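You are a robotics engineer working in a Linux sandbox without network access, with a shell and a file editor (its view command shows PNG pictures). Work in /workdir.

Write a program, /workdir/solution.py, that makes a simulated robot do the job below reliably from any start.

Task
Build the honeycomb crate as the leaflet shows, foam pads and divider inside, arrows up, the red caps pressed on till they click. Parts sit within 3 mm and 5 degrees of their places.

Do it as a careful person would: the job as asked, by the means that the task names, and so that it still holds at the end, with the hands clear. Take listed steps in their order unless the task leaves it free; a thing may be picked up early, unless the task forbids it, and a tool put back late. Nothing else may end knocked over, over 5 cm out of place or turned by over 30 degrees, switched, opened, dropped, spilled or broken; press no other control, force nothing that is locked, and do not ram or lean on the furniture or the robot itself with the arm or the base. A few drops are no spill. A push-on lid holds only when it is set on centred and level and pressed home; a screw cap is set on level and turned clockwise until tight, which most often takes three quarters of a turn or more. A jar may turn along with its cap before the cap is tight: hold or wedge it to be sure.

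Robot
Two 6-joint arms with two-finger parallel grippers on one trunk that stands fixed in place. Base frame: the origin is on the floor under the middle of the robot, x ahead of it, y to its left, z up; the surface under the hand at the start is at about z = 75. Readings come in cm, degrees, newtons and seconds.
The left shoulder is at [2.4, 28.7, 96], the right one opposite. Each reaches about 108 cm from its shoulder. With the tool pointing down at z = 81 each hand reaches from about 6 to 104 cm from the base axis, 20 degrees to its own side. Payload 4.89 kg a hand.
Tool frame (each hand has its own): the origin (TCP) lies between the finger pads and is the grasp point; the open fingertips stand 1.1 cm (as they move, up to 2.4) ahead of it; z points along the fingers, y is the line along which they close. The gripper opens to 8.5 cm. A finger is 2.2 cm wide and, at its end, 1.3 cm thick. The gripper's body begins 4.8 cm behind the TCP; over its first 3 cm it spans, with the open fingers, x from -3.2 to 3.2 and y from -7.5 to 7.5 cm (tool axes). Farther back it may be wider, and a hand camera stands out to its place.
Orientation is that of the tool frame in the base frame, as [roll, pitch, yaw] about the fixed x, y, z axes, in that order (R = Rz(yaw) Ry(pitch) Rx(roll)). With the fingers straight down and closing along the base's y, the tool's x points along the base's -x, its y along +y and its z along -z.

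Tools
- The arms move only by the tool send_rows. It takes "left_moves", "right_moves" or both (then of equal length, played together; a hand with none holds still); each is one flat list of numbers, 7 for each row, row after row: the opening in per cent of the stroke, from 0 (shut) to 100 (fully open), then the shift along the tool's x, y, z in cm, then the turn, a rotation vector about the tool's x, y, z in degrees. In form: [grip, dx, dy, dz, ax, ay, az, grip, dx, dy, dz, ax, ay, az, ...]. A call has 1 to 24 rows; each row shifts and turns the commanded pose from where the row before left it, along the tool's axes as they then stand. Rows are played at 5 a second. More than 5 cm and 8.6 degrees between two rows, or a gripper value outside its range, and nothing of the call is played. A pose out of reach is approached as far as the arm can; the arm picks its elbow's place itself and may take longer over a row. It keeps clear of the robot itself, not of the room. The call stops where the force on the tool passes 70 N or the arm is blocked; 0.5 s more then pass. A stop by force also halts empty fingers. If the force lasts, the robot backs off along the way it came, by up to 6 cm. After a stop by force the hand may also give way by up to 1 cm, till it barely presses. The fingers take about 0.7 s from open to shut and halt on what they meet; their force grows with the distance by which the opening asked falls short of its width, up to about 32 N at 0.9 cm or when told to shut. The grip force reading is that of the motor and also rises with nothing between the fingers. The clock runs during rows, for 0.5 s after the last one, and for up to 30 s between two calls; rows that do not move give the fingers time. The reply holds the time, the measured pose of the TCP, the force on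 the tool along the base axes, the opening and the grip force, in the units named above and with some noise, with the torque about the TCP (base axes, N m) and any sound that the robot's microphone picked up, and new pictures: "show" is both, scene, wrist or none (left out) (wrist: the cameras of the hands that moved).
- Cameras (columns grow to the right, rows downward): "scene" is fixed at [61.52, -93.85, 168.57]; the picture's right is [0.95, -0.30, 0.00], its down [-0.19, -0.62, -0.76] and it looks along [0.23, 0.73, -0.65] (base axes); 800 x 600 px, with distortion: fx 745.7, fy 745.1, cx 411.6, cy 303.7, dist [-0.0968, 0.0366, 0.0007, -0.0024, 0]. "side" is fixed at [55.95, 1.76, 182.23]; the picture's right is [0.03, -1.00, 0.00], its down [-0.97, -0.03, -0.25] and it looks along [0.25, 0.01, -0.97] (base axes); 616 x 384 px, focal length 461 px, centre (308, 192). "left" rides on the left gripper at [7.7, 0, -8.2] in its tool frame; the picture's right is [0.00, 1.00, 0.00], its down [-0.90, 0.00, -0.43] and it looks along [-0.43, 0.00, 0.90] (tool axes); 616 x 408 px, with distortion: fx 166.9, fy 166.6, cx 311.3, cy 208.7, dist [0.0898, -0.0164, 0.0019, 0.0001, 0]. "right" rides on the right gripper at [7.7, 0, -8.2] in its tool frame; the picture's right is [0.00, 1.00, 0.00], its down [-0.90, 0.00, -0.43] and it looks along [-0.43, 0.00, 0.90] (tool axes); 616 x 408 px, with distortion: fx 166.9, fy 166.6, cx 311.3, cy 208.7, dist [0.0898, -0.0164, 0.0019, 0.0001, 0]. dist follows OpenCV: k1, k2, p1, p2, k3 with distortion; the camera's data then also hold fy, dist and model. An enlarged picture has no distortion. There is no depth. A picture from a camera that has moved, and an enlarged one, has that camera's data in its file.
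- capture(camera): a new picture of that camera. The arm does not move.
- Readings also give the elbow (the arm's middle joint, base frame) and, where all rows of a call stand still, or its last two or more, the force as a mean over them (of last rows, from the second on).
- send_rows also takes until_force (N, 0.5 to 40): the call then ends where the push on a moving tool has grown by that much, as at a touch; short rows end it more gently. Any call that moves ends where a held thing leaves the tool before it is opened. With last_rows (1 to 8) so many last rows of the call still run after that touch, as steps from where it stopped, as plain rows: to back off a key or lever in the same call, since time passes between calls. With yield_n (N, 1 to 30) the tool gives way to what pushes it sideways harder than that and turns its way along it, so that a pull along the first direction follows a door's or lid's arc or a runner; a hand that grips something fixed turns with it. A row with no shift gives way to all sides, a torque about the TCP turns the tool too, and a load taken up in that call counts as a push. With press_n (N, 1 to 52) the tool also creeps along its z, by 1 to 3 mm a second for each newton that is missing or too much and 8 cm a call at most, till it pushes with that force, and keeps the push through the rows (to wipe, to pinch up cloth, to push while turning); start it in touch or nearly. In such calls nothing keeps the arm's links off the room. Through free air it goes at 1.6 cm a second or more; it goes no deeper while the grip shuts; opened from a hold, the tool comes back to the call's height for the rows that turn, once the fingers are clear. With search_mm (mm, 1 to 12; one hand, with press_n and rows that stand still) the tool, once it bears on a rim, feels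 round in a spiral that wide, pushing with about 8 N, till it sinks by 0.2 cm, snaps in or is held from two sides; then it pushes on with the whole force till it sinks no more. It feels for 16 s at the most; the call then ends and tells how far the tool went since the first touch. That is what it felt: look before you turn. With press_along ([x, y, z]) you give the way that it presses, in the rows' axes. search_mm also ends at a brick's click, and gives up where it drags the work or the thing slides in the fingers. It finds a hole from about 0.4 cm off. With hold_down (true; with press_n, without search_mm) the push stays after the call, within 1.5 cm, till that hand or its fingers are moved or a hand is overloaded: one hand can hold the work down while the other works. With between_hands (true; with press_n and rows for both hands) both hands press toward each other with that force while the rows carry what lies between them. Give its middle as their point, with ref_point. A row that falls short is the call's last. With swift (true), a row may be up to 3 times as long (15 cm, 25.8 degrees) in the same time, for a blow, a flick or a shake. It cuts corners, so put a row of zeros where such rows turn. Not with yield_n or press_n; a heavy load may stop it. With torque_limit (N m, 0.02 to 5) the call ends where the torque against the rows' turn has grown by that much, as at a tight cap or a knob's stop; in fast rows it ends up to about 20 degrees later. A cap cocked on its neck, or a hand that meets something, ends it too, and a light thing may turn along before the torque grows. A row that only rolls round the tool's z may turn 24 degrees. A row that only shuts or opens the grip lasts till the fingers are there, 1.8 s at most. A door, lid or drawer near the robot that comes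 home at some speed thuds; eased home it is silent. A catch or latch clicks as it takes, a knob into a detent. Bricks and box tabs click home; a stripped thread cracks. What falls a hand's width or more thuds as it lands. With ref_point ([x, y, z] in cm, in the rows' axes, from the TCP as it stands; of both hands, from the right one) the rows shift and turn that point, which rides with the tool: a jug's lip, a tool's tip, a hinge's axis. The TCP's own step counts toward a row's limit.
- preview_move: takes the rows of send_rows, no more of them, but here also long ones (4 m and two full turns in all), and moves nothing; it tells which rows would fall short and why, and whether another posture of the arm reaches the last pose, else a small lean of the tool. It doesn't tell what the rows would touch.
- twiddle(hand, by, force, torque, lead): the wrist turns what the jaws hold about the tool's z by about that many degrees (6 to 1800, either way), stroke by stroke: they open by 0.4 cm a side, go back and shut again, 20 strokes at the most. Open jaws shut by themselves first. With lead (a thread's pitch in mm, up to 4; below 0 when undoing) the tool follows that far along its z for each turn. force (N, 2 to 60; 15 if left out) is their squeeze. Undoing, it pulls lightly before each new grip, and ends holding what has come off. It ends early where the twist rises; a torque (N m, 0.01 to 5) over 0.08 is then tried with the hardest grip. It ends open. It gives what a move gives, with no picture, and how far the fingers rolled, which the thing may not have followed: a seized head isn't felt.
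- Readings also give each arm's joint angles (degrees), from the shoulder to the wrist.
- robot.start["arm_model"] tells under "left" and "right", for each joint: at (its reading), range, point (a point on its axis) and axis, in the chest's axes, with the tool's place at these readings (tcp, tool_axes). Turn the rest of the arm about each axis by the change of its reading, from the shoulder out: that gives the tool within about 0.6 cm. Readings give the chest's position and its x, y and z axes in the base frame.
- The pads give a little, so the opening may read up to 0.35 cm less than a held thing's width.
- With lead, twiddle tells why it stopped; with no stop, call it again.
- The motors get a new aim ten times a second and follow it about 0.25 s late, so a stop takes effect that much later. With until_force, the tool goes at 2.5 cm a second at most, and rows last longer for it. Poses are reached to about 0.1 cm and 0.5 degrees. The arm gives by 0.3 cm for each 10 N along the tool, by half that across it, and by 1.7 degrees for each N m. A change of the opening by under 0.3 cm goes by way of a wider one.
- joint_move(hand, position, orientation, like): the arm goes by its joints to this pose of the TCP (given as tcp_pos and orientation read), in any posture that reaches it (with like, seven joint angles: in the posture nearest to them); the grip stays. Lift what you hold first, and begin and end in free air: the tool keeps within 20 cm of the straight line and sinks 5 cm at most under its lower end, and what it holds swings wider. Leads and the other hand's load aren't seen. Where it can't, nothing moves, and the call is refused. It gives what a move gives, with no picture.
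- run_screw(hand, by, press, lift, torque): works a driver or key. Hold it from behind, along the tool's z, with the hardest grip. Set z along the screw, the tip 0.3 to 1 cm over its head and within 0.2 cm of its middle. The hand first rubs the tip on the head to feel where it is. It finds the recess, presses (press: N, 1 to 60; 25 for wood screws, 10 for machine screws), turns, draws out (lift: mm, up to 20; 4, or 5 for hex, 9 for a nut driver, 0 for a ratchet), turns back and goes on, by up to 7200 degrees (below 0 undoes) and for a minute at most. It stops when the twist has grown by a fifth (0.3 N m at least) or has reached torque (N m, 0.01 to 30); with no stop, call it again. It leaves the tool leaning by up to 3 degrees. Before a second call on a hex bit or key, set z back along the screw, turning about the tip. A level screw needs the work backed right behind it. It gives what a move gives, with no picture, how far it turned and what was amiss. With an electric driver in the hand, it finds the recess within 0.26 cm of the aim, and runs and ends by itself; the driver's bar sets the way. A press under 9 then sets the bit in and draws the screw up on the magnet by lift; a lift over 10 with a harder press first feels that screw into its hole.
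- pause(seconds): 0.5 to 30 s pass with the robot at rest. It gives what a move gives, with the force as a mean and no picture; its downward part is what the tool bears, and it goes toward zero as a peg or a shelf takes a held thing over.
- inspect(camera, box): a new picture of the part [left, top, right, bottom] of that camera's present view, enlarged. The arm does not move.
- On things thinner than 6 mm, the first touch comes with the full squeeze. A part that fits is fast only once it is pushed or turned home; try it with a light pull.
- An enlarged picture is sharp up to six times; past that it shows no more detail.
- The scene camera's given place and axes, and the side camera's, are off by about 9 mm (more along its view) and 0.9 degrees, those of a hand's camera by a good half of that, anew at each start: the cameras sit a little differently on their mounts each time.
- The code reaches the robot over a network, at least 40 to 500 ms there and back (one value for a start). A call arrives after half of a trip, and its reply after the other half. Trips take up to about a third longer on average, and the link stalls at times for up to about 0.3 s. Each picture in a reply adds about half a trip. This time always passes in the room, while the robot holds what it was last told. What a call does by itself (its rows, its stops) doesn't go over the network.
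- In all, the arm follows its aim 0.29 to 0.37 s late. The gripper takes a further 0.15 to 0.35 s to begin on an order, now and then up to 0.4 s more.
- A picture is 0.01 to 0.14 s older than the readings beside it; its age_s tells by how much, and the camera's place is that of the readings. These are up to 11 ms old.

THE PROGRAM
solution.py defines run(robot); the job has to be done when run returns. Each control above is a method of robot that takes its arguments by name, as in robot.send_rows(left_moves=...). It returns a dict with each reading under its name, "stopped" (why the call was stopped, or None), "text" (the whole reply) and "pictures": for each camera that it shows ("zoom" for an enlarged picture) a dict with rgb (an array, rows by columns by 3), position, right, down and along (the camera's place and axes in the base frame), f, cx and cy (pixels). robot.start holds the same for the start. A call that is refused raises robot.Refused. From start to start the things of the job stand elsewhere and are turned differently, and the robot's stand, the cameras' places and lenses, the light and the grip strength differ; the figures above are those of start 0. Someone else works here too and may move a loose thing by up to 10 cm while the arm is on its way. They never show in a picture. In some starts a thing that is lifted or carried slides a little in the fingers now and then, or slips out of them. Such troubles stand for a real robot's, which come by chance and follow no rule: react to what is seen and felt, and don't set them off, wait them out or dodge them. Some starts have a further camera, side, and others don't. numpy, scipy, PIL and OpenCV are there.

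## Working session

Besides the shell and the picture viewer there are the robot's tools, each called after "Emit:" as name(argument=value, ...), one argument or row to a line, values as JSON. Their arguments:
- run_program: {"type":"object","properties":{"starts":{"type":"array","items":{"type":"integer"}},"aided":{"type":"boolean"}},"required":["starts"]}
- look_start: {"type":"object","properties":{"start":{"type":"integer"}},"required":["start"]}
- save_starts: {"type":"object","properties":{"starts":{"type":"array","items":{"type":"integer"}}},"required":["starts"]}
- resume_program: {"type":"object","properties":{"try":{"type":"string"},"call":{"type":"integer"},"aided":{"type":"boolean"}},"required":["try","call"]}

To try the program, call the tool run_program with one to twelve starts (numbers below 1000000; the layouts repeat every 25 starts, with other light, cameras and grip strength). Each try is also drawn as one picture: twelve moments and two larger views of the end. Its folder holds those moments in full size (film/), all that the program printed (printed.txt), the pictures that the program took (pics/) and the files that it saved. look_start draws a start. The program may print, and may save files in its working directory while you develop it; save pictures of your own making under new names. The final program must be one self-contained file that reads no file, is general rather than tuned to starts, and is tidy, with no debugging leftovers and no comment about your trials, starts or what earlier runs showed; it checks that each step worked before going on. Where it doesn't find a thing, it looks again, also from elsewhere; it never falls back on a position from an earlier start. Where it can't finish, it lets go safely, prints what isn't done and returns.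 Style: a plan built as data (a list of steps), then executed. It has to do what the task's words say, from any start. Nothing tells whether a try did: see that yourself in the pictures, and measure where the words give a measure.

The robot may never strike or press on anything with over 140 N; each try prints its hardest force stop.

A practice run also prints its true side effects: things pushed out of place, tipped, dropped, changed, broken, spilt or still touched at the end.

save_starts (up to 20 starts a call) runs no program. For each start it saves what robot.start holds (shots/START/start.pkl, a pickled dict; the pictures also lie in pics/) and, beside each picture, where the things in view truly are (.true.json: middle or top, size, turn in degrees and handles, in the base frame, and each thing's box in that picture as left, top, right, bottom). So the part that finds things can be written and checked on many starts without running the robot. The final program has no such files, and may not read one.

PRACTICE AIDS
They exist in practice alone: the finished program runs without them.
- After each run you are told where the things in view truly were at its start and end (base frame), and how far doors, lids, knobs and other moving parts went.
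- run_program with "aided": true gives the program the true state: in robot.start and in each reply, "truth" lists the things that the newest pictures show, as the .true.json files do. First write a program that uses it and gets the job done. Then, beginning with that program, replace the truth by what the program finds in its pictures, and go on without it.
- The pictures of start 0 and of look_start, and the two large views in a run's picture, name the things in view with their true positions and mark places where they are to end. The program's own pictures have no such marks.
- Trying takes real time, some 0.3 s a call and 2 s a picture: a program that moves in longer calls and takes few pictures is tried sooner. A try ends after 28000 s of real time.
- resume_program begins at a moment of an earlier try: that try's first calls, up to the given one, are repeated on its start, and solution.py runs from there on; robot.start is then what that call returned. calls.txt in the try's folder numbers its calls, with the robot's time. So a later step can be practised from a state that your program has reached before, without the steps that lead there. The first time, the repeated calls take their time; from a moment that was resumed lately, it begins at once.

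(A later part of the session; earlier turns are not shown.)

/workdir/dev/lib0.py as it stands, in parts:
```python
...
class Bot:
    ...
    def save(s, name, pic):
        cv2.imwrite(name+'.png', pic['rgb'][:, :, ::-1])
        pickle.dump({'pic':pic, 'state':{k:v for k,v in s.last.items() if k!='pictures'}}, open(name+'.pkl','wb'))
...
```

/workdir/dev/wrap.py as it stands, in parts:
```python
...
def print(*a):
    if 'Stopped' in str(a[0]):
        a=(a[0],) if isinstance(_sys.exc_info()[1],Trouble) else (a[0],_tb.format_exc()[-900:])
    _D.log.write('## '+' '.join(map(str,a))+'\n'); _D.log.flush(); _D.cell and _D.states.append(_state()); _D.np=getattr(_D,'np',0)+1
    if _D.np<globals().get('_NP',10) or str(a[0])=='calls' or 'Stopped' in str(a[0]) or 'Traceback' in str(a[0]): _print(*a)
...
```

```bash
cd /workdir && cat src/i_builder.py src/g_choice.py
```

```text
# ---------------------------------------------------------------- building

ROUNDS = 24                 # of moves, for one step of the plan
PATIENCE = 8                # with troubles, for one step of the plan
ENTRY = {PAD: RAIL_HEIGHT, POST: PEG_HEIGHT, DIVIDER: RAIL_HEIGHT, LONG_WALL: WALL_HEIGHT,
         SHORT_WALL: WALL_HEIGHT, LID: PIN_TOP - WALL_HEIGHT,
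         CAP: PIN_TOP - WALL_HEIGHT - LID_THICKNESS}
PLAY = {PAD: (0.16, 0.18, 2.5), DIVIDER: (0.2, 0.6, 6)}     # along, across and askew
GUIDED_PLAY = 0.6, 0.6, 6   # a part that looks no farther off is held in place by its guides
TIPPED = (20, 36, 90, 108)  # at such angles a cap may be let go, to turn it over by stages


class Builder(Handler):
    """Brings the parts to their places, and puts right what goes wrong."""

    def __init__(self, robot):
        super().__init__(robot)
        self.assigned, self.shaken = [], False
        self.slides = []    # from where, and which way, parts have been shoved or dragged

    def best_grasp(self, things, targets):
        for thing in things:
            if thing.shape is CAP:
                self.orient(thing)
        return best_grasp(self, things, targets, self.chance)

    def orient(self, cap):
        """Of a round cap's poses, takes the one from which the grips lean a useful way."""
        outward = cap.middle - self.nearer_hand(cap.middle).shoulder
        outward = apply(turn(z=RANDOM.normal(0, 30 * self.chance)), outward * (1, 1, 0))
        way = -UP if abs(cap.pose[2, 2]) < 0.9 else outward
        spins = cap.pose @ spun(360)
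        cap.pose = spins[np.argmax(spins[:, :3, 0] @ way)]

    def transfer(self, grasp):
        self.pick(grasp)
        self.deliver(grasp.hand, grasp.goal, grasp.entry)

    def free_spots(self, thing, count):
        """Points on the bench with room for a part, the handiest first."""
        cells = np.mgrid[-4:23, -10:41].reshape(2, -1).T
        spots = np.c_[cells + self.base.pose[:2, 3], np.full(len(cells), self.bench)]
        probes = Boxes.spanning((0, 0, 0, 0, 0.5, 6)).at(twist(np.pad(spots, ((0, 0), (0, 3)))))
        room = probes.gaps(Boxes.join(self.solids(thing)), far=20.0)
        beside = probes.gaps(self.base.boxes, far=20.0)
        reach = np.linalg.norm(spots - self.hands[0].shoulder, axis=1)
        wanted = thing.shape.radius + 2.5
        merit = np.minimum(room, wanted) + 0.7 * np.minimum(beside, 9) - 0.1 * reach
        merit += RANDOM.uniform(0, 0.01 + self.chance, len(spots))
        chosen = []
        for index in np.argsort(-merit):
            if all(np.linalg.norm(spots[index] - spot) > 3 for spot in chosen):
                chosen.append(spots[index])
            if len(chosen) == count:
                break
        return chosen

    def rests(self, thing):
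        """Where a part can be left for a while: upright, or for a cap also on its side."""
        shape = thing.shape
        others = [other.boxes for other in [self.base, *self.things]
                  if other is not thing and other.state in ('loose', 'built')]
        if shape in STANDING:
            family = BOARDS if shape in BOARDS else [POST]
            homes = np.array([other.home for other in self.things if other.shape in family])
            poses = (homes[:, None] @ spun(4 // shape.turns)).reshape(-1, 4, 4)
            groups, entry = [poses], PEG_HEIGHT if shape is POST else RAIL_HEIGHT
        else:
            feet = np.concatenate([shift(*spot) @ spun(12) for spot in self.free_spots(thing, 3)])
            tipped = [np.concatenate([feet @ shape.lying(turn(y=sign * angle)) for sign in (1, -1)])
                      for angle in TIPPED]
            groups, entry = [feet] + (tipped if shape is CAP else []), 0.0
            others += self.fixtures
        groups = [poses[shape.solids.at(poses).gaps(Boxes.join(others)) > 0.7] for poses in groups]
        return [Target(poses, entry) for poses in groups if len(poses)]

    def shelve(self, hand):
        """Leaves the load at the handiest rest."""
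        load, thing = hand.load, hand.load.thing
        for target in self.rests(thing):
            stops = Stops(self, hand, thing, target.poses @ inv(load.hold),
                          (load.width, load.release))
            index, cost = stops.best(RANDOM.uniform(0, self.chance, len(target.poses)))
            if cost < np.inf or thing.shape in STANDING:
                self.lift(hand)
                return self.deliver(hand, target.poses[index], target.entry)

    def lay_down(self, hand):
        """Lowers the load onto the bench just as it is held."""
        thing = hand.load.thing
        for spot in [*self.free_spots(thing, 8), thing.home[:3, 3]]:
            way = spot - apply(hand.pose @ hand.load.hold, thing.shape.middle)
            above = shift(*way + (thing.shape.radius + 6) * UP) @ hand.pose
            if self.passage(hand).route(hand.pose, above):
                self.travel(hand, above)
                break
        if apply(hand.pose @ hand.load.hold, thing.shape.middle)[0] > self.front + 6:
            hand.feel(shift(z=self.bench - hand.pose[2, 3]) @ hand.pose, force=4)
            self.let_go(hand)

    def empty_hands(self):
        """Puts down whatever is held, to be looked at afresh."""
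        things = [hand.load.thing for hand in self.hands if hand.load]
        for way in (self.shelve, self.shelve, self.lay_down, self.lay_down):
            for hand in self.hands:
                if hand.load:
                    with suppress(Trouble):
                        way(hand)
        for thing in things:
            if thing.state == 'held':
                raise Trouble(f'the {thing.shape.name} cannot be put down', 2)
            thing.state = 'lost'

    def recover(self):
        """Empties the hands, finds what has gone astray, and sees if the crate has suffered."""
        self.empty_hands()
        for thing in sorted(self.things, key=lambda thing: thing.state != 'lost'):
            if thing.state == 'lost':
                self.shaken |= thing.place is not None
                self.relocate(thing)
        if self.shaken:
            self.review()

    def review(self):
        """Looks over the parts that are built in; those that have moved count as loose again."""
        built = [thing for thing in self.assigned if thing.state == 'built']
        walled = any(thing.shape is LONG_WALL for thing in self.assigned)
        if any(thing.shape is LID for thing in built):
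            built = [thing for thing in built if thing.shape in (LID, CAP)]
        views = self.look(apply(self.base.pose, (0, 0, 4)), 16, 3) if built else []
        self.shaken = False
        if views:
            self.follow_base(views)
        for thing in built:
            matcher = Matcher(thing.shape, views, self.solids(thing))
            fit = matcher.fit(thing.pose, (0.3, 0.3, 0.2, 1, 1, 1), tries=300)
            if fit.count > 100 and max(fit.edges, matcher.judge(thing.pose).edges) < 0.6:
                thing.state, thing.fast = 'lost', False
            elif fit.count > 100 and thing.shape in PLAY:
                fit = matcher.fit(thing.pose, (0.6, 0.6, 0, 0, 0, 4), tries=500)
                if fit.sure and not walled or fit.beats(matcher.judge(thing.pose), 0.15):
                    thing.pose, thing.state, thing.pushes = fit.pose, 'loose', 0

    def straighten(self, thing):
        """Stands up a post or a board that leans over in its holder; tells whether it has."""
        shape, foot = thing.shape, thing.pose[:3, 3]
        in_holder = any((np.abs(apply(inv(other.home), foot)) < (8, 0.8, 0.8)).all()
                        for other in self.things if other.shape in STANDING)
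        if not (shape in STANDING and in_holder and 4 < tilt_of(thing.pose) < 22):
            return False
        top = apply(thing.pose, (0, 0, shape.size[2]))
        way = (foot - top) * (1, 1, 0)
        steps = np.array([(0, 0.3), (0, 0.6)] if shape is POST else
                         list(itertools.product((0, 2, -2, 4, -4), (0.4, 0.7))))
        spots = top + steps @ [thing.pose[:3, 0], unit(way)] + 0.1 * UP
        pose = shift(*foot) @ turn(z=heading(thing.pose[:3, 0]))
        if not self.drag(thing, spots, way + 0.3 * unit(way), 0.1 * np.abs(steps).sum(1)):
            return False
        thing.pose, thing.state = pose, 'lost'
        return True

    def stays_up(self, thing, poses):
        """At which of the poses each quarter of a board that is borne now is still borne."""
        length, _, height = thing.shape.size
        ground, borne = Boxes.join([self.room(), *self.solids(thing)]), np.ones(len(poses), bool)
        for i, j in SIGNS * (thing.shape in BOARDS):
            span = (i, i * length / 2, -0.5, 0.5, height / 2 + j, height * (j > 0))
            quarter = Boxes.spanning(span)
            now, *then = quarter.at(shift(z=-0.5) @ [thing.pose, *poses]).gaps(ground) < 0
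            borne &= np.array(then) >= now
        return borne

    def ways_out(self, thing):
        """Costs and level vectors by which a part can slide, best to where a hand gets at it."""
        axes = thing.pose[:3, :3].T[[0, 2]]
        own = turn(z=heading(axes[np.abs(axes[:, 2]).argmin()]))
        frames = np.r_[own @ spun(8), self.base.pose @ spun(4)]
        others = Boxes.join(self.solids(thing))
        for direction in frames[:, :3, 0]:
            steps = np.outer(np.arange(0, 15, 0.75), direction * (1, 1, 0))
            poses = twist(np.pad(steps, ((0, 0), (0, 3)))) @ thing.pose
            room = thing.shape.solids.at(shift(z=0.5) @ poses).gaps(others)
            ahead, aside, _ = (thing.middle + steps - self.base.pose[:3, 3]).T
            outside = np.max([-10 - ahead, ahead - 17, -40 - aside, aside - 40], axis=0)
            free = np.cumprod((room > min(room[0], 0) - 0.15) & (outside <= max(outside[0], 0)))
            usable = np.nonzero(free & self.stays_up(thing, poses))[0][2:]
            best = next((min(index + 2, usable[-1]) for index in usable[::-2][::-1]
                         if can_take(self, thing, poses[index])), None)
            cost = 30 * sum(np.linalg.norm(start - thing.middle) < 1 and way @ direction > 0.75
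                            for start, way in self.slides)
            cost += 10 * (1 - np.abs(direction @ own[:3, :2]).max()) * (thing.shape in BOARDS)
            if best is not None:
                yield cost + 0.2 * best, steps[best]
            elif len(usable) > 2:
                best = usable[room[usable].argmax()]
                yield cost + 20 - min(room[best], 3) - 0.2 * best, steps[best]

    def draw_along(self, thing, way):
        """Drags a part, by a spot on top of it that is near its middle."""
        shape = thing.shape
        shares = np.r_[RANDOM.uniform(-0.4, 0.4, (24, 3)), np.zeros((1, 3))]
        eyes = apply(thing.pose, shape.middle + shape.size * shares) + 20 * UP
        depths = np.concatenate([thing.boxes.first_hits(eye, -UP[None]) for eye in eyes])
        spots = eyes[depths < np.inf] - np.outer(depths[depths < np.inf], UP)
        along, aside, _ = np.abs((spots - thing.middle) @ turn(z=heading(way))[:3, :3]).T
        costs = 0.2 * along + 0.6 * aside + RANDOM.uniform(0, 5 * self.chance, len(spots))
        return self.drag(thing, spots, way + 0.3 * unit(way), costs)

    def dislodge(self, thing):
        """Makes room for the fingers: stands up what leans, or slides the part into the open."""
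        for other in sorted(self.things, key=lambda other: difference(other.pose, thing.pose)[0]):
            near = np.linalg.norm(other.middle - thing.middle) < 14
            if near and other.state == 'loose' and other.pushes < 2 and self.straighten(other):
                return
        means = (self.shove, 8 * (thing.shape is CAP)), (self.draw_along, 4)
        attempts = [(cost + extra + RANDOM.uniform(0, 0.1 + 5 * self.chance), slide, way)
                    for cost, way in self.ways_out(thing) for slide, extra in means]
        for _, slide, way in sorted(attempts, key=lambda attempt: attempt[0])[:16]:
            start = thing.middle
            if slide(thing, way):
                self.slides.append((start, unit(way)))
                thing.state = 'lost'
                return
        raise Trouble(f'no hand can get at the {thing.shape.name}')

    def bring(self, things, place):
        """Sets one of the things in a place, or at least gets it into a better pose for that."""
        shape = things[0].shape
        poses, entry = shape.alike(self.base.pose @ place), ENTRY[shape]
        drops = [0.65 * (shape is PAD), entry - CAUGHT - 0.15]
        grasp = self.best_grasp(things, [Target(poses, entry, drop) for drop in drops])
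        if not grasp and shape in STANDING:
            aloft = shift(*self.base.pose[:3, 3] + (-8, -12, 22) - things[0].middle)
            tipped = [shape.tipped(things[0].pose, x, 0, z)
                      for x, z in ((0, 0), (45, 0), (-45, 0), (0, 45), (0, -45))]
            grasp = self.best_grasp(things[:1], [Target(aloft @ tipped)])
            grasp = grasp and replace(grasp, goal=poses[0], entry=entry)
        elif not grasp:
            grasp = self.best_grasp(things[:1], self.rests(things[0]))
        thing = grasp.thing if grasp else things[0]
        if thing.place is None:
            for other in things:
                other.place = None
            thing.place = place
            self.assigned = [other for other in self.assigned if other not in things] + [thing]
        if grasp:
            self.transfer(grasp)
        else:
            self.dislodge(thing)

    def spares(self, shape):
        return [thing for thing in self.things if thing.shape is shape and thing.place is None]

    def goal_of(self, thing):
        goals = thing.shape.alike(self.base.pose @ thing.place)
        return min(goals, key=lambda goal: difference(goal, thing.pose)[1])

    def true_up(self, thing, goal):
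        """Shoves or drags a pad or the divider at the spot where it is farthest off."""
        ends = np.array([(5, 0, 0), (-5, 0, 0)])
        (along, first, _), (_, second, _) = apply(inv(goal) @ thing.pose, ends) - ends
        errors = [(along, 0, 0)] + [(first, 1, 5), (second, 1, -5)] * (thing.shape is PAD)
        off, axis, spot = max(errors, key=lambda error: abs(error[0]))
        way, xs = -off * goal[:3, axis], np.arange(-6.0, 7.0)
        spots = apply(thing.pose, np.outer(xs, (1, 0, 0)) + thing.shape.size[2] * UP)
        hand = (thing.pushes % 3 < 2 and self.shove(thing, way, spot * np.sign(off))
                or self.drag(thing, spots, way, 0.3 * np.abs(xs - spot)))
        if hand:
            self.examine(hand, thing, goal)

    def advance(self, thing):
        """Does the next thing that a part needs to sit in its place."""
        shape, goal = thing.shape, self.goal_of(thing)
        off = np.abs(apply(inv(goal), thing.middle) - shape.middle)
        askew = difference(goal, thing.pose)[1] * (shape is not CAP)
        play = np.array(PLAY.get(shape, GUIDED_PLAY)) * (1 + 0.25 * min(thing.pushes, 3))
        down = thing.fast or shape is not CAP and shape.sits(thing.pose, goal)
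        guided = off[:2].max() < 0.6 and off[2] < ENTRY[shape] - CAUGHT and tilt_of(thing.pose) < 15
        obstinate = thing.pushes >= 6 and thing is self.assigned[-1]    # and not yet hemmed in
        if down and (np.r_[off[:2], askew] < play).all():
            thing.state = 'built'
        elif down and shape in PLAY and off.max() < 3 and askew < 25 and not obstinate:
            self.true_up(thing, goal)
        elif guided and shape is not PAD and not thing.pushes:
            self.press(thing, goal)
        else:
            others = [] if self.over_base(thing.middle) else self.spares(shape)
            self.bring([thing, *others], thing.place)

    def persist(self, next_move):
        """Makes moves till none is left, first of all for parts that are not yet in place."""
        self.troubles = 0
        for moves in range(ROUNDS):
            self.moves = moves
            try:
                self.recover()
                if any(thing.state == 'lost' for thing in self.things):
                    continue
                unsettled = [thing for thing in self.assigned if thing.state != 'built']
                if unsettled:
                    self.advance(unsettled[0])
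                elif not next_move():
                    return
            except Trouble as trouble:
                self.troubles += trouble.weight
                if self.troubles >= PATIENCE:
                    raise
                print(f'{trouble}; trying again')
                if isinstance(trouble, Blocked):
                    self.park_empty_hands()
        raise Trouble('too many attempts have failed')

    def fit_part(self, shape, place):
        """Takes a loose part of the shape and sets it in its place on the base."""
        def next_move():
            if any(thing.place is place for thing in self.assigned):
                return False
            self.bring(self.spares(shape), place)
            return True

        self.persist(next_move)

    def bring_near(self, shape):
        """Moves parts out from behind the base, where the crate would shut the hand out."""
        def next_move():
            behind = [thing for thing in self.things if thing.shape is shape
                      and thing.middle[1] < self.base.pose[1, 3] + 19]
            if behind:
                thing = max(behind, key=lambda thing: thing.middle[1])
                grasp = self.best_grasp([thing], self.rests(thing))
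                if grasp:
                    self.transfer(grasp)
                else:
                    self.dislodge(thing)
            return behind

        self.persist(next_move)

    def check(self):
        """Looks over the crate and puts right what has moved."""
        self.shaken = True
        self.persist(lambda: False)

    def withdraw(self):
        """Lets go of everything and takes the hands away."""
        try:
            self.empty_hands()
        except Trouble as trouble:
            print(trouble)
        self.park_empty_hands()


# ---------------------------------------------------------------- choosing a grasp

APPROACH = 2.5              # a part pauses this far above its guides, to be looked at
CAUGHT = 0.5                # so deep in its guides, a part can no longer fall
STANDOFF = 9.0              # a hand waits this far back to take a part from the other


@dataclass
class Target:
    """Poses at any of which a part may be set down."""
    poses: np.ndarray
    entry: float = 0.0      # height over them at which it meets its guides
    drop: float = 0.0       # height over them at which it is let go

    @property
    def highest(self):
        """The greatest height at which the part may be let go."""
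        return max(self.entry - CAUGHT - 0.1, 0.5)


@dataclass
class Grasp:
    """Which hand takes which thing in what way, and where it brings it."""
    hand: Hand
    thing: Thing
    grips: Grips
    tool: np.ndarray        # in the thing's frame, as it is held
    approach: np.ndarray    # and before the fingers shut
    goal: np.ndarray
    entry: float
    cost: float


def strain(hand, tools, rise=4.0):
    """How awkward each pose is for the arm, which must be able to rise from it."""
    slack = np.minimum(hand.slack(tools), hand.slack(shift(z=rise) @ tools))
    tilt = np.degrees(np.arccos(-tools[:, 2, 2].clip(-1, 1)))
    costs = (0.02 * tilt + 0.12 * (6 - slack).clip(0) + 0.4 * (2.5 - slack).clip(0)
             + 0.01 * (np.abs(hand.rolls(tools)) - 110).clip(0) + 1.5 * (-tools[:, 2, 0]).clip(0))
    return np.where(slack < 0.3, np.inf, costs)


class Stops:
    """Tool poses at a thing. Their room is checked only as they come into question."""

    def __init__(self, cell, hand, thing, tools, openings, rise=4.0):
        self.hand, self.tools, self.leaflets = hand, tools, cell.leaflets
        self.passage = cell.prospect(hand, thing, openings)
        corners = gripper_boxes(max(openings)).corners().reshape(-1, 3)
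        lowest = tools[:, 2, 3] + (tools[:, 2, :3] @ corners[ConvexHull(corners).vertices].T).min(1)
        self.costs = np.where(lowest < cell.bench + 0.2, np.inf, strain(hand, tools, rise))
        self.checked = np.isinf(self.costs)

    def check(self, indices):
        indices = np.unique(indices[~self.checked[indices]])
        self.checked[indices] = True
        for height in (0, 0.7, 2.2, 4.5):
            indices = indices[np.isfinite(self.costs[indices])]
            if not len(indices):
                return
            gaps = self.passage.gaps(raised(self.tools[indices], height))
            self.costs[indices] += np.where(gaps < 0.2, np.inf, 0.5 * (0.9 - gaps).clip(0))
        behind = self.hand.body(self.tools[indices], WIDE).gaps(self.leaflets)
        self.costs[indices] += 0.3 * (1 - behind).clip(0)

    def best(self, extra=0.0):
        """The index of the cheapest pose, and its cost."""
        while True:
            order = np.argsort(self.costs + extra)[:60]
            if self.checked[order[0]]:
                return order[0], (self.costs + extra)[order[0]]
            self.check(order)


def pick_stops(cell, hand, thing, grips, tools):
    return Stops(cell, hand, thing, tools, np.linspace(grips.width, grips.opening, 3))


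def can_take(cell, thing, pose):
    """Whether a part would offer some of its grips to a hand, were it at the pose."""
    for grips, hand in itertools.product(grips_for(thing), cell.hands):
        picks = pick_stops(cell, hand, thing, grips, pose @ grips.approaches)
        some = RANDOM.permutation(np.nonzero(~picks.checked)[0])[:150]
        picks.check(some)
        if np.isfinite(picks.costs[some]).any():
            return True
    return False


def easiest(cell, hand, thing, grips, target, chance, limit):
    """The cheapest of these grips that suits both ends of the carry, if it is under the limit."""
    picks = pick_stops(cell, hand, thing, grips, thing.pose @ grips.approaches)
    usable = np.nonzero(picks.costs + grips.costs < limit)[0]
    if not len(usable):
        return None
    goals, count = target.poses, len(usable)
    tools = shift(z=target.drop) @ goals[:, None] @ grips.tools[usable]
    places = Stops(cell, hand, thing, tools.reshape(-1, 4, 4), (grips.release, grips.width),
                   max(4, target.entry + APPROACH - target.drop))
    lengths = np.array([difference(thing.pose, goal) for goal in goals]) @ (0.02, 0.004)
    fixed = grips.costs[usable] + RANDOM.uniform(0, chance, count) + lengths[:, None]
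    fixed += 0.01 * abs(thing.middle[1] - hand.shoulder[1])
    for _ in range(200):
        costs = fixed + picks.costs[usable] + places.costs.reshape(-1, count)
        ways = np.argsort(costs.min(0))[:40]
        ends = costs.argmin(0)[ways]
        if costs.min() >= limit:
            break
        best = usable[ways[0]]
        if picks.checked[best] and places.checked[ends[0] * count + ways[0]]:
            return Grasp(hand, thing, grips, grips.tools[best], grips.approaches[best],
                         goals[ends[0]], target.entry, costs.min())
        picks.check(usable[ways])
        places.check((ends * count + ways)[np.isfinite(picks.costs[usable[ways]])])
    return None


def can_carry(cell, grasp):
    """Whether the hand gets down to the part, and with it to its goal."""
    hand, thing, grips = grasp.hand, grasp.thing, grasp.grips
    load = Load(thing, inv(grasp.tool), grips.width, grips.release)
    start, passage = thing.pose @ grasp.approach, cell.prospect(hand, thing, [load.width], load)
    return (cell.prospect(hand, None, [grips.opening]).column(hovering(start, thing))
            and passage.route(passage.freed(start),
                              shift(z=grasp.entry + APPROACH) @ grasp.goal @ grasp.tool))


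def best_grasp(cell, things, targets, chance):
    """The easiest way to bring one of the things to the first target that allows it, or None.

    Chance blurs the costs, so that a way that has failed need not be chosen again.
    """
    for target in targets:
        for blur in (chance, chance + 1, chance + 3, chance + 6):
            best = None
            offers = [(grips, thing) for thing in things for grips in grips_for(thing)]
            offers.sort(key=lambda offer: offer[0].costs.min())
            for (grips, thing), hand in itertools.product(offers, cell.hands):
                limit = best.cost if best else np.inf
                best = easiest(cell, hand, thing, grips, target, blur, limit) or best
            if not best:
                break
            if can_carry(cell, best):
                return best
    return None


def second_grips(cell, giver, target):
    """The costs, families and poses of the other hand's grips that keep clear of the giver's.

    Those that suit the target are best, and else those that leave the top of the part free.
    """
    load, taker = giver.load, cell.other(giver)
    giving = Boxes.join([gripper_boxes(load.release).at(inv(load.hold) @ shift(z=-back))
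                         for back in (0, 3)])
    for grips in GRIPS[load.thing.shape]:
        clear = gripper_boxes(grips.opening).at(grips.tools).gaps(giving, far=1.0) > 0.7
        tools = grips.tools[clear]
        places = Stops(cell, taker, load.thing, (target.poses[:, None] @ tools).reshape(-1, 4, 4),
                       (grips.release, grips.width), target.entry + APPROACH)
        places.check(np.arange(len(places.tools)))
        costs = np.minimum(places.costs.reshape(len(target.poses), -1).min(0), 10 + tools[:, 2, 3])
        yield from zip(costs + grips.costs[clear], itertools.repeat(grips), tools)


def can_meet(cell, giver, pose, grips, tool):
    """Whether both hands get to a meeting, and the giver away from it."""
    load, taker = giver.load, cell.other(giver)
    fixed, taking = [cell.room(), *cell.solids()], pose @ load.hold @ tool
    waiting, leaving = taking @ shift(z=-STANDOFF), pose @ shift(z=-STANDOFF)

    def passage(hand, opening, *obstacles):
        return Passage(hand, Boxes.join(fixed + list(obstacles)), [opening])

    giving, held = giver.boxes_at(pose, load.release), taker.boxes_at(taking, grips.width)
    burden = giver.burden(pose)
    return (passage(taker, grips.opening, giving).least_gap([waiting, taking]) > 0.6
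            and passage(giver, load.release, held).least_gap([pose, leaving]) > 0.6
            and cell.passage(giver).route(giver.pose, pose)
            and passage(taker, WIDE, giving, *burden).route(taker.pose, waiting)
            and passage(giver, WIDE, held, *burden).route(leaving, cell.lookout(giver)))


def best_meeting(cell, giver, target, chance):
    """Where over the bench one hand holds out its load, and how the other is to take it."""
    load, taker = giver.load, cell.other(giver)
    ways = sorted(second_grips(cell, giver, target),
                  key=lambda way: way[0] + RANDOM.uniform(0, 1 + chance))[:300]
    steps = RANDOM.uniform((-8, -22, 12, -75, -75, -180), (0, 14, 26, 75, 75, 180), (800, 6))
    poses = (shift(*cell.base.pose[:3, 3]) @ twist(steps * (1, 1, 1, 1, 1, 0))
             @ twist(steps * (0, 0, 0, 0, 0, 1)) @ leaning(0, 0)
             @ shift(*-apply(load.hold, load.thing.shape.middle)))
    roomy = cell.passage(giver).gaps(poses) > 2.5
    own = np.where(roomy, strain(giver, poses) + 0.05 * steps[:, 2], np.inf)
    costs = [cost + own + strain(taker, poses @ load.hold @ tool) for cost, _, tool in ways]
    order = np.argsort(np.ravel(costs))[:min(20000, np.isfinite(costs).sum())]
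    passage = Passage(taker, Boxes.join([cell.room(), *cell.solids()]), [WIDE])
    for batch in np.array_split(order, 40):
        offers = [(poses[index % len(poses)], *ways[index // len(poses)][1:]) for index in batch]
        takings = np.reshape([pose @ load.hold @ tool for pose, _, tool in offers], (-1, 4, 4))
        room = np.minimum(passage.gaps(takings), passage.gaps(takings @ shift(z=-STANDOFF)))
        for offer in itertools.islice(itertools.compress(offers, room > 1.5), 8):
            if can_meet(cell, giver, *offer):
                return offer
    raise Trouble(f'the {load.thing.shape.name} cannot be passed to the other hand')
```

```bash
cd /workdir && python3 - <<'E'
from PIL import Image
import glob
fs=['runs/054_start304/pics/%d_zoom.png'%n for n in (375,377,379,381,384,388,391,393)]
ims=[Image.open(f).convert('RGB') for f in fs]
print([i.size for i in ims])
W,H=480,320
o=Image.new('RGB',(W*3,H*3))
for k,i in enumerate(ims):
    i.thumbnail((W,H)); o.paste(i,((k%3)*W,(k//3)*H))
f=Image.open('runs/054_start304/film/11_810s.png').convert('RGB'); print(f.size)
o.paste(f.crop((420,380,660,580)).resize((384,320)),(2*W,2*H))
o.save('/tmp/a.png')
E
cat dev/drop.py; cat dev/build.sh
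```

```text
[(616, 411), (616, 411), (616, 411), (616, 411), (616, 411), (616, 411), (616, 411), (616, 411)]
(640, 400)

# ---- practice harness: lets go of a carried part at a random moment
_WALL=3000; _NP=6
_DROP=globals().get('_DROP',{'long wall':0.5,'short wall':0.5,'divider':0.5,'post':0.1,'lid':0.4})
_H=dict(done=set(),rng=None,plan=None)
_pick0=Handler.pick; _play0=Link.play
def _pick(self,grasp):
    if _H['rng'] is None: _H['rng']=np.random.default_rng(int(abs(self.link.robot.start['left_tcp_pos'][0]*1000+self.link.robot.start['right_tcp_pos'][1]*77777))+globals().get('_SEED',0))
    _H['plan']=None; r=_H['rng']
    if id(grasp.thing) not in _H['done'] and (grasp.thing.shape is not CAP or grasp.thing.place is not None):
        _H['done'].add(id(grasp.thing))
        if r.uniform()<_DROP.get(grasp.thing.shape.name,0) and not (grasp.thing.shape in BOARDS and _H.get('boards')): _H['plan']=r.uniform(*globals().get('_SPAN',(0.1,1.05))); _H['boards']=_H.get('boards') or grasp.thing.shape in BOARDS
    _pick0(self,grasp)
def _play(self,side,rows,**guards):
    hand=[h for h in _D.cell.hands if h.side==side][0]
    if hand.load and _H['plan'] and len(rows)>4 and not guards:
        k=min(len(rows),int(_H['plan']*len(rows))); _H['plan']=None; g=100*(hand.load.width+1.2)/WIDE
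        rows=[list(r) for r in rows[:min(k+4,22)]]+[[0,0,0,0,0,0,0]]*1
        for r in rows[max(0,k-1):-1]: r[0]=g
        rows.insert(-1,[g,0,0,0,0,0,0])
        s=_play0(self,side,rows); _play0(self,side,[[g,0,0,0,0,0,0]]*4); _play0(self,side,[[0,0,0,0,0,0,0]])
        _D.log.write(f'## DROP {hand.load.thing.shape.name} row {k}\n'); return 'left the'
    return _play0(self,side,rows,**guards)
Handler.pick=_pick; Link.play=_play
def _script(robot):
    b=Builder(robot); out=[]
    for title,action,*args in PLAN:
        try:
            action(b,*args)
            if title=='stand the divider' and _H['rng'].uniform()<globals().get('_PADS',0):
                r=_H['rng']; p=[t for t in b.things if t.shape is PAD][r.integers(2)]; old=p.pose.copy(); way=[(0.6,0,0),(-0.6,0,0),(0,0.6,0),(0,-0.6,0)][r.integers(4)]
                xs=np.arange(-6.,7); h=b.drag(p,apply(p.pose,np.outer(xs,(1,0,0))+2*UP),np.array(way,float),0.3*np.abs(xs)); p.pose=old; p.pushes=0; print('NUDGED',way,h and h.side)
        except Trouble as t:
            print(f'Stopped: {t}')
            bad=[x for x in b.assigned if x.state!='built']
            if not bad or any(x.shape not in (*BOARDS,CAP) for x in bad) or any(h.load for h in b.hands): break
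            for x in bad:
                b.assigned.remove(x); x.state='built' if x.state=='loose' else 'gone'
    b.withdraw()
#!/bin/bash
cd /workdir
if [ "$1" = final ]; then cat src/[a-z]_*.py > solution.py; else cat src/[a-z]_*.py dev/wrap.py > solution.py; fi
python3 -c "import ast;ast.parse(open('solution.py').read())" && wc -l solution.py
```

View /tmp/a.png

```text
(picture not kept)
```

```bash
cd /workdir && cat src/e_grips.py src/b_parts.py
```

```text
# ---------------------------------------------------------------- ways to hold the parts

@dataclass
class Grips:
    """Ways to hold a kind of part across one of its widths."""
    width: float            # between the fingers
    opening: float          # of the fingers around it
    release: float          # of the fingers as they let go
    tools: np.ndarray       # the tool's poses in the part's frame
    costs: np.ndarray       # how poor each of them is
    approaches: np.ndarray  # the same poses before the fingers shut


def grips(shape, width, opening, sites, sides=(0, 180), tilts=range(-20, 61, 5), release=None):
    """Each site is a frame to close on, how far the fingertips pass it, and a cost."""
    fan = twist([[0, 0, 0, 0, 180 - tilt, 0] for tilt in tilts])
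    tools = np.concatenate([site @ turn(z=side) @ fan @ shift(z=depth - fingertip(width))
                            for site, depth, _ in sites for side in sides])
    costs = np.repeat([cost for _, _, cost in sites], len(sides) * len(fan))
    fits = gripper_boxes(opening).at(tools).gaps(shape.solids) > 0.1
    return Grips(width, opening, release or opening, tools[fits], costs[fits], tools[fits])


def pad_grips():
    sites = [(shift(x, 0, z) @ turn(x=roll), 0, 0.1 * abs(x) + 0.05 * abs(roll) + z)
             for x in (0, 2.5, -2.5, 5, -5) for z in (1.0, 1.2, 1.4)
             for roll in (0, 6, -6, 12, -12)]
    return [grips(PAD, 4.8, 6.6, sites, tilts=range(-25, 46, 5), release=5.5)]


def post_grips():
    """Across two of its flat sides, across the tips of its flanges, or by its pin."""
    square_on = [(turn(z=side) @ shift(0, 0.55, z), depth, 0.15 * (8.2 - z) + 1.8 - depth)
                 for side in (0, -90) for z in (8.2, 7.0, 5.5, 3.5, 1.6)
                 for depth in (1.8, 0.5, -0.2)]
    diagonal = [(turn(z=-45) @ shift(0, 0.88, z) @ turn(z=90), 0.6, 2.0) for z in (8.2, 6, 4, 1.6)]
    pin = [(shift(z=11.4), depth, 4.6 - depth) for depth in (0.9, 0.4)]
    return [grips(POST, 3.1, 4.8, square_on, tilts=range(-180, 180, 5)),
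            grips(POST, 4.15, 5.8, diagonal, tilts=range(-180, 180, 10)),
            grips(POST, 1.0, 2.6, pin, range(0, 360, 12), range(-130, 131, 10))]


def rim(shape):
    """Frames all around the edge of a board, with their z pointing out of it."""
    length, _, height = shape.size
    return [shift(z=height / 2) @ turn(y=angle) @ shift(along, 0, out / 2)
            for angle, side, out in ((90, height, length), (-90, height, length),
                                     (180, length, height), (0, length, height))
            for along in np.linspace(1.2 - side / 2, side / 2 - 1.2, round(side / 2))]


def board_grips(shape):
    """At the upper edge, or, for one that has fallen over, at any edge."""
    upper = [(shift(x, 0, shape.size[2] - depth), 0, 0.15 * abs(x) + 0.8 * (2.8 - depth))
             for x in (0, 1.2, -1.2, 2.4, -2.4, 3.6, -3.6, 5, -5)
             for depth in (2.8, 2.4, 2.0, 1.6, 1.2)]
    others = [(edge @ shift(z=-depth), 0, 2 + 0.8 * (2.4 - depth))
              for edge in rim(shape) for depth in (2.4, 1.3)]
    return [grips(shape, 1.0, 2.0, upper),
            grips(shape, 1.0, 2.4, others, tilts=range(-80, 81, 10), release=2.0)]


def prying_grips(shape):
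    """For a board that lies flat: a finger slants under its edge, and shutting tips it up."""
    opening, ways = 5.0, []
    for edge, side, under, slant, depth in itertools.product(
            rim(shape), (0, 180), (1, -1), (30, 45, 55), (1.7, 1.2)):
        facing = edge @ turn(z=side) @ turn(y=180)
        slanted = facing @ shift(y=0.5 * under) @ turn(x=-slant * under)
        ways.append((facing @ shift(z=depth - fingertip(1.0)),
                     7 - depth + 0.2 * np.linalg.norm(edge[:3, 3] - shape.middle),
                     slanted @ shift(0, (0.25 - opening / 2) * under, depth - fingertip(opening))))
    return Grips(1.0, opening, 2.0, *map(np.array, zip(*ways)))


def lid_grips():
    sites = [(shift(x, 0, z), 0, 0.25 * abs(x) + 0.5 * z)
             for x in (0, 2, -2, 4, -4) for z in (2.1, 2.6)]
    return [grips(LID, 4.0, 6.2, sites)]


def cap_grips():
    """From above, or, for one that has fallen over, from any side."""
    above = [(shift(z=1.0), depth, 2 * (0.7 - depth))
             for depth in (0.7, 0.55, 0.4, 0.25, 0.1, -0.05)]
    aslant = [(shift(z=z), depth, 2.5 - depth + abs(z - 0.9))
              for z in (0.6, 0.9, 1.25) for depth in (0.8, 0.4, 0.1)]
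    tilts = [sign * tilt for sign in (1, -1) for tilt in range(30, 180, 8)]
    return [grips(CAP, 2.8, 4.6, above, range(0, 360, 15), range(-10, 51, 5)),
            grips(CAP, 2.8, 4.6, aslant, range(0, 360, 30), tilts)]


GRIPS = {PAD: pad_grips(), POST: post_grips(), LID: lid_grips(), CAP: cap_grips(),
         **{shape: board_grips(shape) for shape in BOARDS}}
PRYING = {shape: prying_grips(shape) for shape in BOARDS}


def grips_for(thing):
    lying = thing.shape in BOARDS and abs(thing.pose[2, 1]) > 0.6
    return GRIPS[thing.shape] + ([PRYING[thing.shape]] if lying else [])


def raised(tools, heights):
    """The tool poses moved in the most upward way in which the fingers slide off a part."""
    closing, ahead = tools[..., :3, 1], tools[..., :3, 2]
    way = unit(UP - closing * closing[..., 2:] - ahead * np.abs(closing[..., 2:]))
    tools = tools.copy()
    tools[..., :3, 3] += way * np.asarray(heights)[..., None]
    return tools


def hovering(tool, thing):
    """The tool's pose raised till the fingertips are clear of the part."""
    tools = raised(np.tile(tool, (30, 1, 1)), np.arange(30) / 2)
    tips = Boxes.spanning((-1.1, 1.1, -1, 1, -2, 2.4)).at(tools)
    return tools[np.argmax(np.r_[tips.gaps(thing.boxes)[:-1] > 1.9, True])]


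def viewpoint(point, azimuth, tilt, distance, above=18):
    """The tool pose whose camera has the point that many degrees above its axis."""
    tool = leaning(azimuth, tilt)
    return shift(*(point - apply(tool @ CAMERA @ turn(x=above), (0, 0, distance)))) @ tool


# ---------------------------------------------------------------- the kit

DECK_HEIGHT = 5.3           # top of the base above the bench
HOLDER_HEIGHT = 0.8         # the rack's and the post holder's floor above the bench
PEG_X, PEG_Y = 10.5, 7.2    # the pegs, from the middle of the base
PEG_HEIGHT = 2.4
RAIL_HEIGHT = 1.6           # of the base's rails
RACK_HEIGHT = 1.2           # of the rack's rails
WALL_HEIGHT = 9.95
PIN_TOP = 12.7
LID_THICKNESS = 1.5
PAD_OFFSET = 3.7


def block(x0, x1, y0, y1, z0, z1):
    return list(itertools.product((x0, x1), (y0, y1), (z0, z1)))


def barrel(*rings, sides=24):
    """A round body from rings of radius and height."""
    angles = np.arange(sides) * 2 * math.pi / sides
    return [(r * math.cos(a), r * math.sin(a), z) for r, z in rings for a in angles]


def outline(corners, normal):
    """The lines of a figure that is drawn on a face."""
    return [(a, b, normal) for a, b in zip(corners, corners[1:] + corners[:1])]


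def square(x, y, half, z):
    return [(x + i * half, y + j * half, z) for i, j in ((1, 1), (-1, 1), (-1, -1), (1, -1))]


class Shape:
    """A kind of part: points on its edges and faces to see it by, and boxes to keep clear of."""

    def __init__(self, name, colour, bodies, solids, spacing, lines=(), turns=2):
        self.name, self.colour, self.turns = name, colour, turns
        self.solids, self.core = Boxes.spanning(*solids), Boxes.spanning(solids[0])
        self.foot = Boxes.spanning((*solids[0][:5], min(solids[0][5], 3)))
        self.hulls = [ConvexHull(np.array(body, float)) for body in bodies]
        self.vertices = np.concatenate([hull.points for hull in self.hulls])
        low, high = self.vertices.min(0), self.vertices.max(0)
        self.middle, self.size = (low + high) / 2, high - low
        self.radius = np.linalg.norm(self.size) / 2
        edges = [edge for hull in self.hulls for edge in self.edges_of(hull)]
        edges += [(np.array(a), np.array(b), normal, normal, True) for a, b, normal in lines]
        samples = []
        for a, b, left, right, sharp in edges:
            count = max(1, round(np.linalg.norm(b - a) / spacing))
            samples += [np.r_[a + (b - a) * (i + 0.5) / count, unit(b - a), left, right, sharp]
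                        for i in range(count)]
        samples = RANDOM.permutation(samples)
        self.points, self.along, self.left, self.right = np.split(samples[:, :12], 4, axis=1)
        self.sharp, self.drawn = samples[:, 12] > 0, (self.left == self.right).all(1)
        self.coats = [self.coat(colour, 56)]
        self.halo = None        # points around a bright part, where the pictures are darker
        self.marks = None       # dark and light points, and their normals, that tell up from down
        self.proof = 0.78, 0.5  # the shares of edges and colour by which it is surely known

    @staticmethod
    def edges_of(hull):
        for face, neighbours in enumerate(hull.neighbors):
            for other in neighbours[neighbours > face]:
                left, right = hull.equations[[face, other], :3]
                if left @ right < 0.9999:
                    a, b = hull.points[np.intersect1d(*hull.simplices[[face, other]])]
                    yield a, b, left, right, left @ right < 0.4

    def coat(self, colour, count, weight=lambda at, normal: 1):
        """A colour, with points on the faces that have it, and their normals."""
        corners = np.concatenate([hull.points[hull.simplices] for hull in self.hulls])
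        normals = np.concatenate([hull.equations[:, :3] for hull in self.hulls])
        sides = corners[:, 1:] - corners[:, :1]
        area = np.linalg.norm(np.cross(sides[:, 0], sides[:, 1]), axis=1)
        area *= weight(corners.mean(1), normals)
        faces = np.searchsorted(area.cumsum(), (np.arange(count) + 0.5) / count * area.sum())
        points = np.einsum('nk,nkj->nj', RANDOM.dirichlet((1, 1, 1), count), corners[faces])
        return colour, points, normals[faces]

    def alike(self, pose):
        """The pose and those that look the same."""
        return pose @ spun(self.turns)

    def tipped(self, pose, *angles):
        """The pose turned about the part's middle."""
        return pose @ shift(*self.middle) @ turn(*angles) @ shift(*-self.middle)

    def upright(self, pose):
        return self.tipped(pose, 180) if pose[2, 2] < 0 else pose

    def lying(self, attitude):
        """The pose in which the part, so turned, stands on the floor with its middle over 0."""
        x, y, _ = apply(attitude, self.middle)
        return shift(-x, -y, -apply(attitude, self.vertices)[:, 2].min()) @ attitude

    def sits(self, pose, goal):
        """Whether the part is as low and as level at the pose as at the goal."""
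        height = apply(pose, self.middle)[2] - apply(goal, self.middle)[2]
        return height < 0.35 and tilt_of(inv(goal) @ pose) < max(4, 25 / self.radius)

    def distances(self, poses, pose):
        """How far the part's corners are, at each of the poses, from where they are at one."""
        corners = np.c_[self.solids.corners()[0], np.ones(8)].T
        return np.min([np.linalg.norm((poses - same)[:, :3] @ corners, axis=1).max(1)
                       for same in self.alike(pose)], axis=0)

    def laid_along(self, frames, count):
        """For each frame, so many random poses with one of the part's edges along its x."""
        edges = inv(framed(self.points, self.along)[~self.drawn]).astype(np.float32)
        rolls = twist(np.outer(np.arange(0, 360, 2), (0, 0, 0, 1, 0, 0)))
        rolls = np.r_[rolls, rolls @ turn(z=180)].astype(np.float32)
        frames = frames.astype(np.float32).repeat(count, 0)
        return frames @ RANDOM.choice(rolls, len(frames)) @ RANDOM.choice(edges, len(frames))

    def hides(self, eye, points):
        """Which of its own points the shape hides from an eye given in its own frame."""
        hidden = np.zeros(len(points), bool)
        for hull in self.hulls:
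            normals, offsets = hull.equations[:, :3], hull.equations[:, 3] + 0.02
            rate = (points - eye) @ normals.T + 1e-12
            cross = -(normals @ eye + offsets) / rate
            enter = np.where(rate < 0, cross, 0).max(1)
            hidden |= enter < np.where(rate > 0, cross, 1).min(1).clip(max=1)
        return hidden


def make_base():
    pegs = [(x * PEG_X - 0.54, x * PEG_X + 0.54, y * PEG_Y - 0.54, y * PEG_Y + 0.54, 0, 2.0)
            for x, y in SIGNS]
    rails = [(-7, 7, 0.57 * side, 0.86 * side, 0, RAIL_HEIGHT) for side in (1, -1)]
    bodies = [block(-12.5, 12.5, -9.2, 9.2, -0.02, 0)]
    bodies += [block(*rail[:5], 1.25) + block(-7, 7, 0.94 * rail[3], *rail[3:]) for rail in rails]
    bodies += [block(*peg) + square(x * PEG_X, y * PEG_Y, 0.32, PEG_HEIGHT)
               for peg, (x, y) in zip(pegs, SIGNS)]
    solids = [(-12.5, 12.5, -9.2, 9.2, -DECK_HEIGHT, 0), (-14, 14, -10.7, 10.7, -DECK_HEIGHT, -3)]
    solids += rails + [peg[:5] + (PEG_HEIGHT,) for peg in pegs]
    shape = Shape('base', 'card', bodies, solids, 0.6)
    shape.coats = [shape.coat('card', 32, lambda at, normal: (at[:, 2] < 0.1) * normal[:, 2] > 0)]
    return shape


def make_post():
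    """Its channels open toward +x and +y."""
    core = (-1, 1, -1, 1, 0, WALL_HEIGHT)
    bodies = [block(*core), barrel((0.5, WALL_HEIGHT), (0.5, 12.2), (0.28, PIN_TOP), sides=16)]
    for side in (1, -1):
        section = [(0.6, 0), (0.85, 0), (0.85, WALL_HEIGHT), (0.78, WALL_HEIGHT), (0.6, 9.35)]
        flange = [(out, side * across, z) for out in (1, 2.1) for across, z in section]
        bodies += [flange, [(y, x, z) for x, y, z in flange]]
    solids = [core, (-0.5, 0.5, -0.5, 0.5, WALL_HEIGHT, PIN_TOP),
              (1, 2.1, -0.85, 0.85, 0, WALL_HEIGHT), (-0.85, 0.85, 1, 2.1, 0, WALL_HEIGHT)]
    return Shape('post', 'blue', bodies, solids, 0.6, turns=1)


def make_board(name, colour, length, height, lines=()):
    span = (-length / 2, length / 2, -0.5, 0.5, 0, height)
    shape = Shape(name, 'card', [block(*span)], [span], 0.5, lines)
    shape.coats = [shape.coat(colour, 28, lambda at, normal: np.abs(normal[:, 1])),
                   shape.coat('card', 28, lambda at, normal: 1 - np.abs(normal[:, 1]))]
    shape.proof = 0.82, 0.5
    return shape


def make_wall(name, length):
    """A board with two arrows over a bar printed on both faces."""
    half = [(0.28, 3.7), (0.28, 6.35), (0.88, 6.35)]
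    arrow = [*half, (0, 8.15), *[(-x, z) for x, z in half[::-1]]]
    figures = [[(x + aside, z) for x, z in arrow] for aside in (1.1, -1.1)]
    figures += [[(2.08, 2.8), (2.08, 3.33), (-2.08, 3.33), (-2.08, 2.8)]]
    lines = [line for figure in figures for side in (1, -1)
             for line in outline([(x, 0.5 * side, z) for x, z in figure], (0, side, 0))]
    shape = make_board(name, 'card', length, WALL_HEIGHT, lines)
    ink = np.array([(x, y, z) for y in (0.5, -0.5) for x, z in
                    ((1.1, 7.45), (-1.1, 7.45), (0, 3.06), (1.85, 3.06), (-1.85, 3.06))])
    shape.marks = ink, ink * (1, 1, -1) + WALL_HEIGHT * UP, ink * (0, 2, 0)
    return shape


def make_lid():
    plate = (-12.5, 12.5, -9.2, 9.2, 0, LID_THICKNESS)
    handle = (-6, 6, -2, 2, LID_THICKNESS, 4.5)
    holes = [line for x, y in SIGNS
             for line in outline(square(x * PEG_X, y * PEG_Y, 0.62, LID_THICKNESS), UP)]
    return Shape('lid', 'card', [block(*plate), block(*handle)], [plate, handle], 0.6, holes)


def make_pad():
    plan = [(6.83, 2.4), (7.69, 2.12), (7.98, 1.25)]
    rings = [(0.1, 0.0), (0.0, 0.4), (0.0, 1.6), (0.09, 1.95)]
    body = [(i * (x - inset), j * (y - inset), z)
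            for x, y in plan for inset, z in rings for i, j in SIGNS]
    shape = Shape('pad', 'pale', [body], [(-8, 8, -2.4, 2.4, 0, 2)], 0.4)
    shape.coats = [shape.coat('pale', 24, lambda at, normal: np.abs(normal[:, 2]))]
    shape.halo = np.array([(x, y, 1) for x in range(-7, 8, 2) for y in (3.8, -3.8)]
                          + [(x, y, 1) for x in (9.4, -9.4) for y in (-1.5, 0, 1.5)])
    shape.sharp[:], shape.proof = False, (0.62, 0.85)
    return shape


def make_cap():
    body = barrel((1.39, 0), (1.39, 1.73), (1.2, 1.8))
    hole = outline(barrel((0.58, 0), sides=12), -UP)
    shape = Shape('cap', 'red', [body], [(-1.3, 1.3, -1.3, 1.3, 0, 1.8)], 0.25, hole, turns=24)
    shape.core = shape.foot = Boxes.spanning((-0.98, 0.98, -0.98, 0.98, 0, 1.8))
    ring = np.array(barrel((1, 0), sides=6))
    shape.marks = 0.25 * ring, ring, np.tile(-UP, (6, 1))
    return shape


BASE, POST, LID, PAD, CAP = make_base(), make_post(), make_lid(), make_pad(), make_cap()
DIVIDER = make_board('divider', 'pale', 19.6, 8.5)
LONG_WALL, SHORT_WALL = make_wall('long wall', 18.9), make_wall('short wall', 12.3)
BOARDS = (DIVIDER, LONG_WALL, SHORT_WALL)
STANDING = (POST, *BOARDS)  # these wait upright, in a holder and a rack


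# ---------------------------------------------------------------- the robot's body

CAMERA = shift(7.7, 0, -8.2) @ turn(y=-25.47) @ turn(z=90)


def fingertip(opening):
    """How far the fingertips stand ahead of the TCP."""
    return math.sqrt(5.7 ** 2 - (opening / 2 - 0.6) ** 2) - 3.3


def gripper_boxes(opening):
    face, tip = opening / 2, fingertip(opening)
    swing = math.degrees(math.asin((face - 0.6) / 5.7))
    finger = Boxes.join([
        Boxes.spanning((-1.1, 1.1, face, face + 0.72, tip - 3.75, tip),
                       (-0.9, 0.9, face, face + 1.3, tip - 3.75, tip - 0.9),
                       (-1.4, 1.4, face, face + 3.1, tip - 5.0, tip - 3.35),
                       (-1.4, 1.4, 4.3, 7.5, -9, -3.4)),
        Boxes.spanning((-1.8, 1.8, -0.5, 0.6, 0, 6)).at(shift(0, 1.32, -7.2) @ turn(x=-swing))])
    body = Boxes.spanning((-2, 2, -3.4, 3.4, -5.9, -4.8), (-3.2, 3.2, -4.3, 4.3, -8, -5.9),
                          (-3.7, 3.7, -3.7, 3.7, -29, -8), (-5.6, 0, -2, 2, -12.3, -8.1))
    housing = Boxes.spanning((-2.3, 2.3, -1.3, 1.3, -3.2, -0.2)).at(CAMERA)
    return Boxes.join([finger, finger.at(turn(z=180)), body, housing])
```

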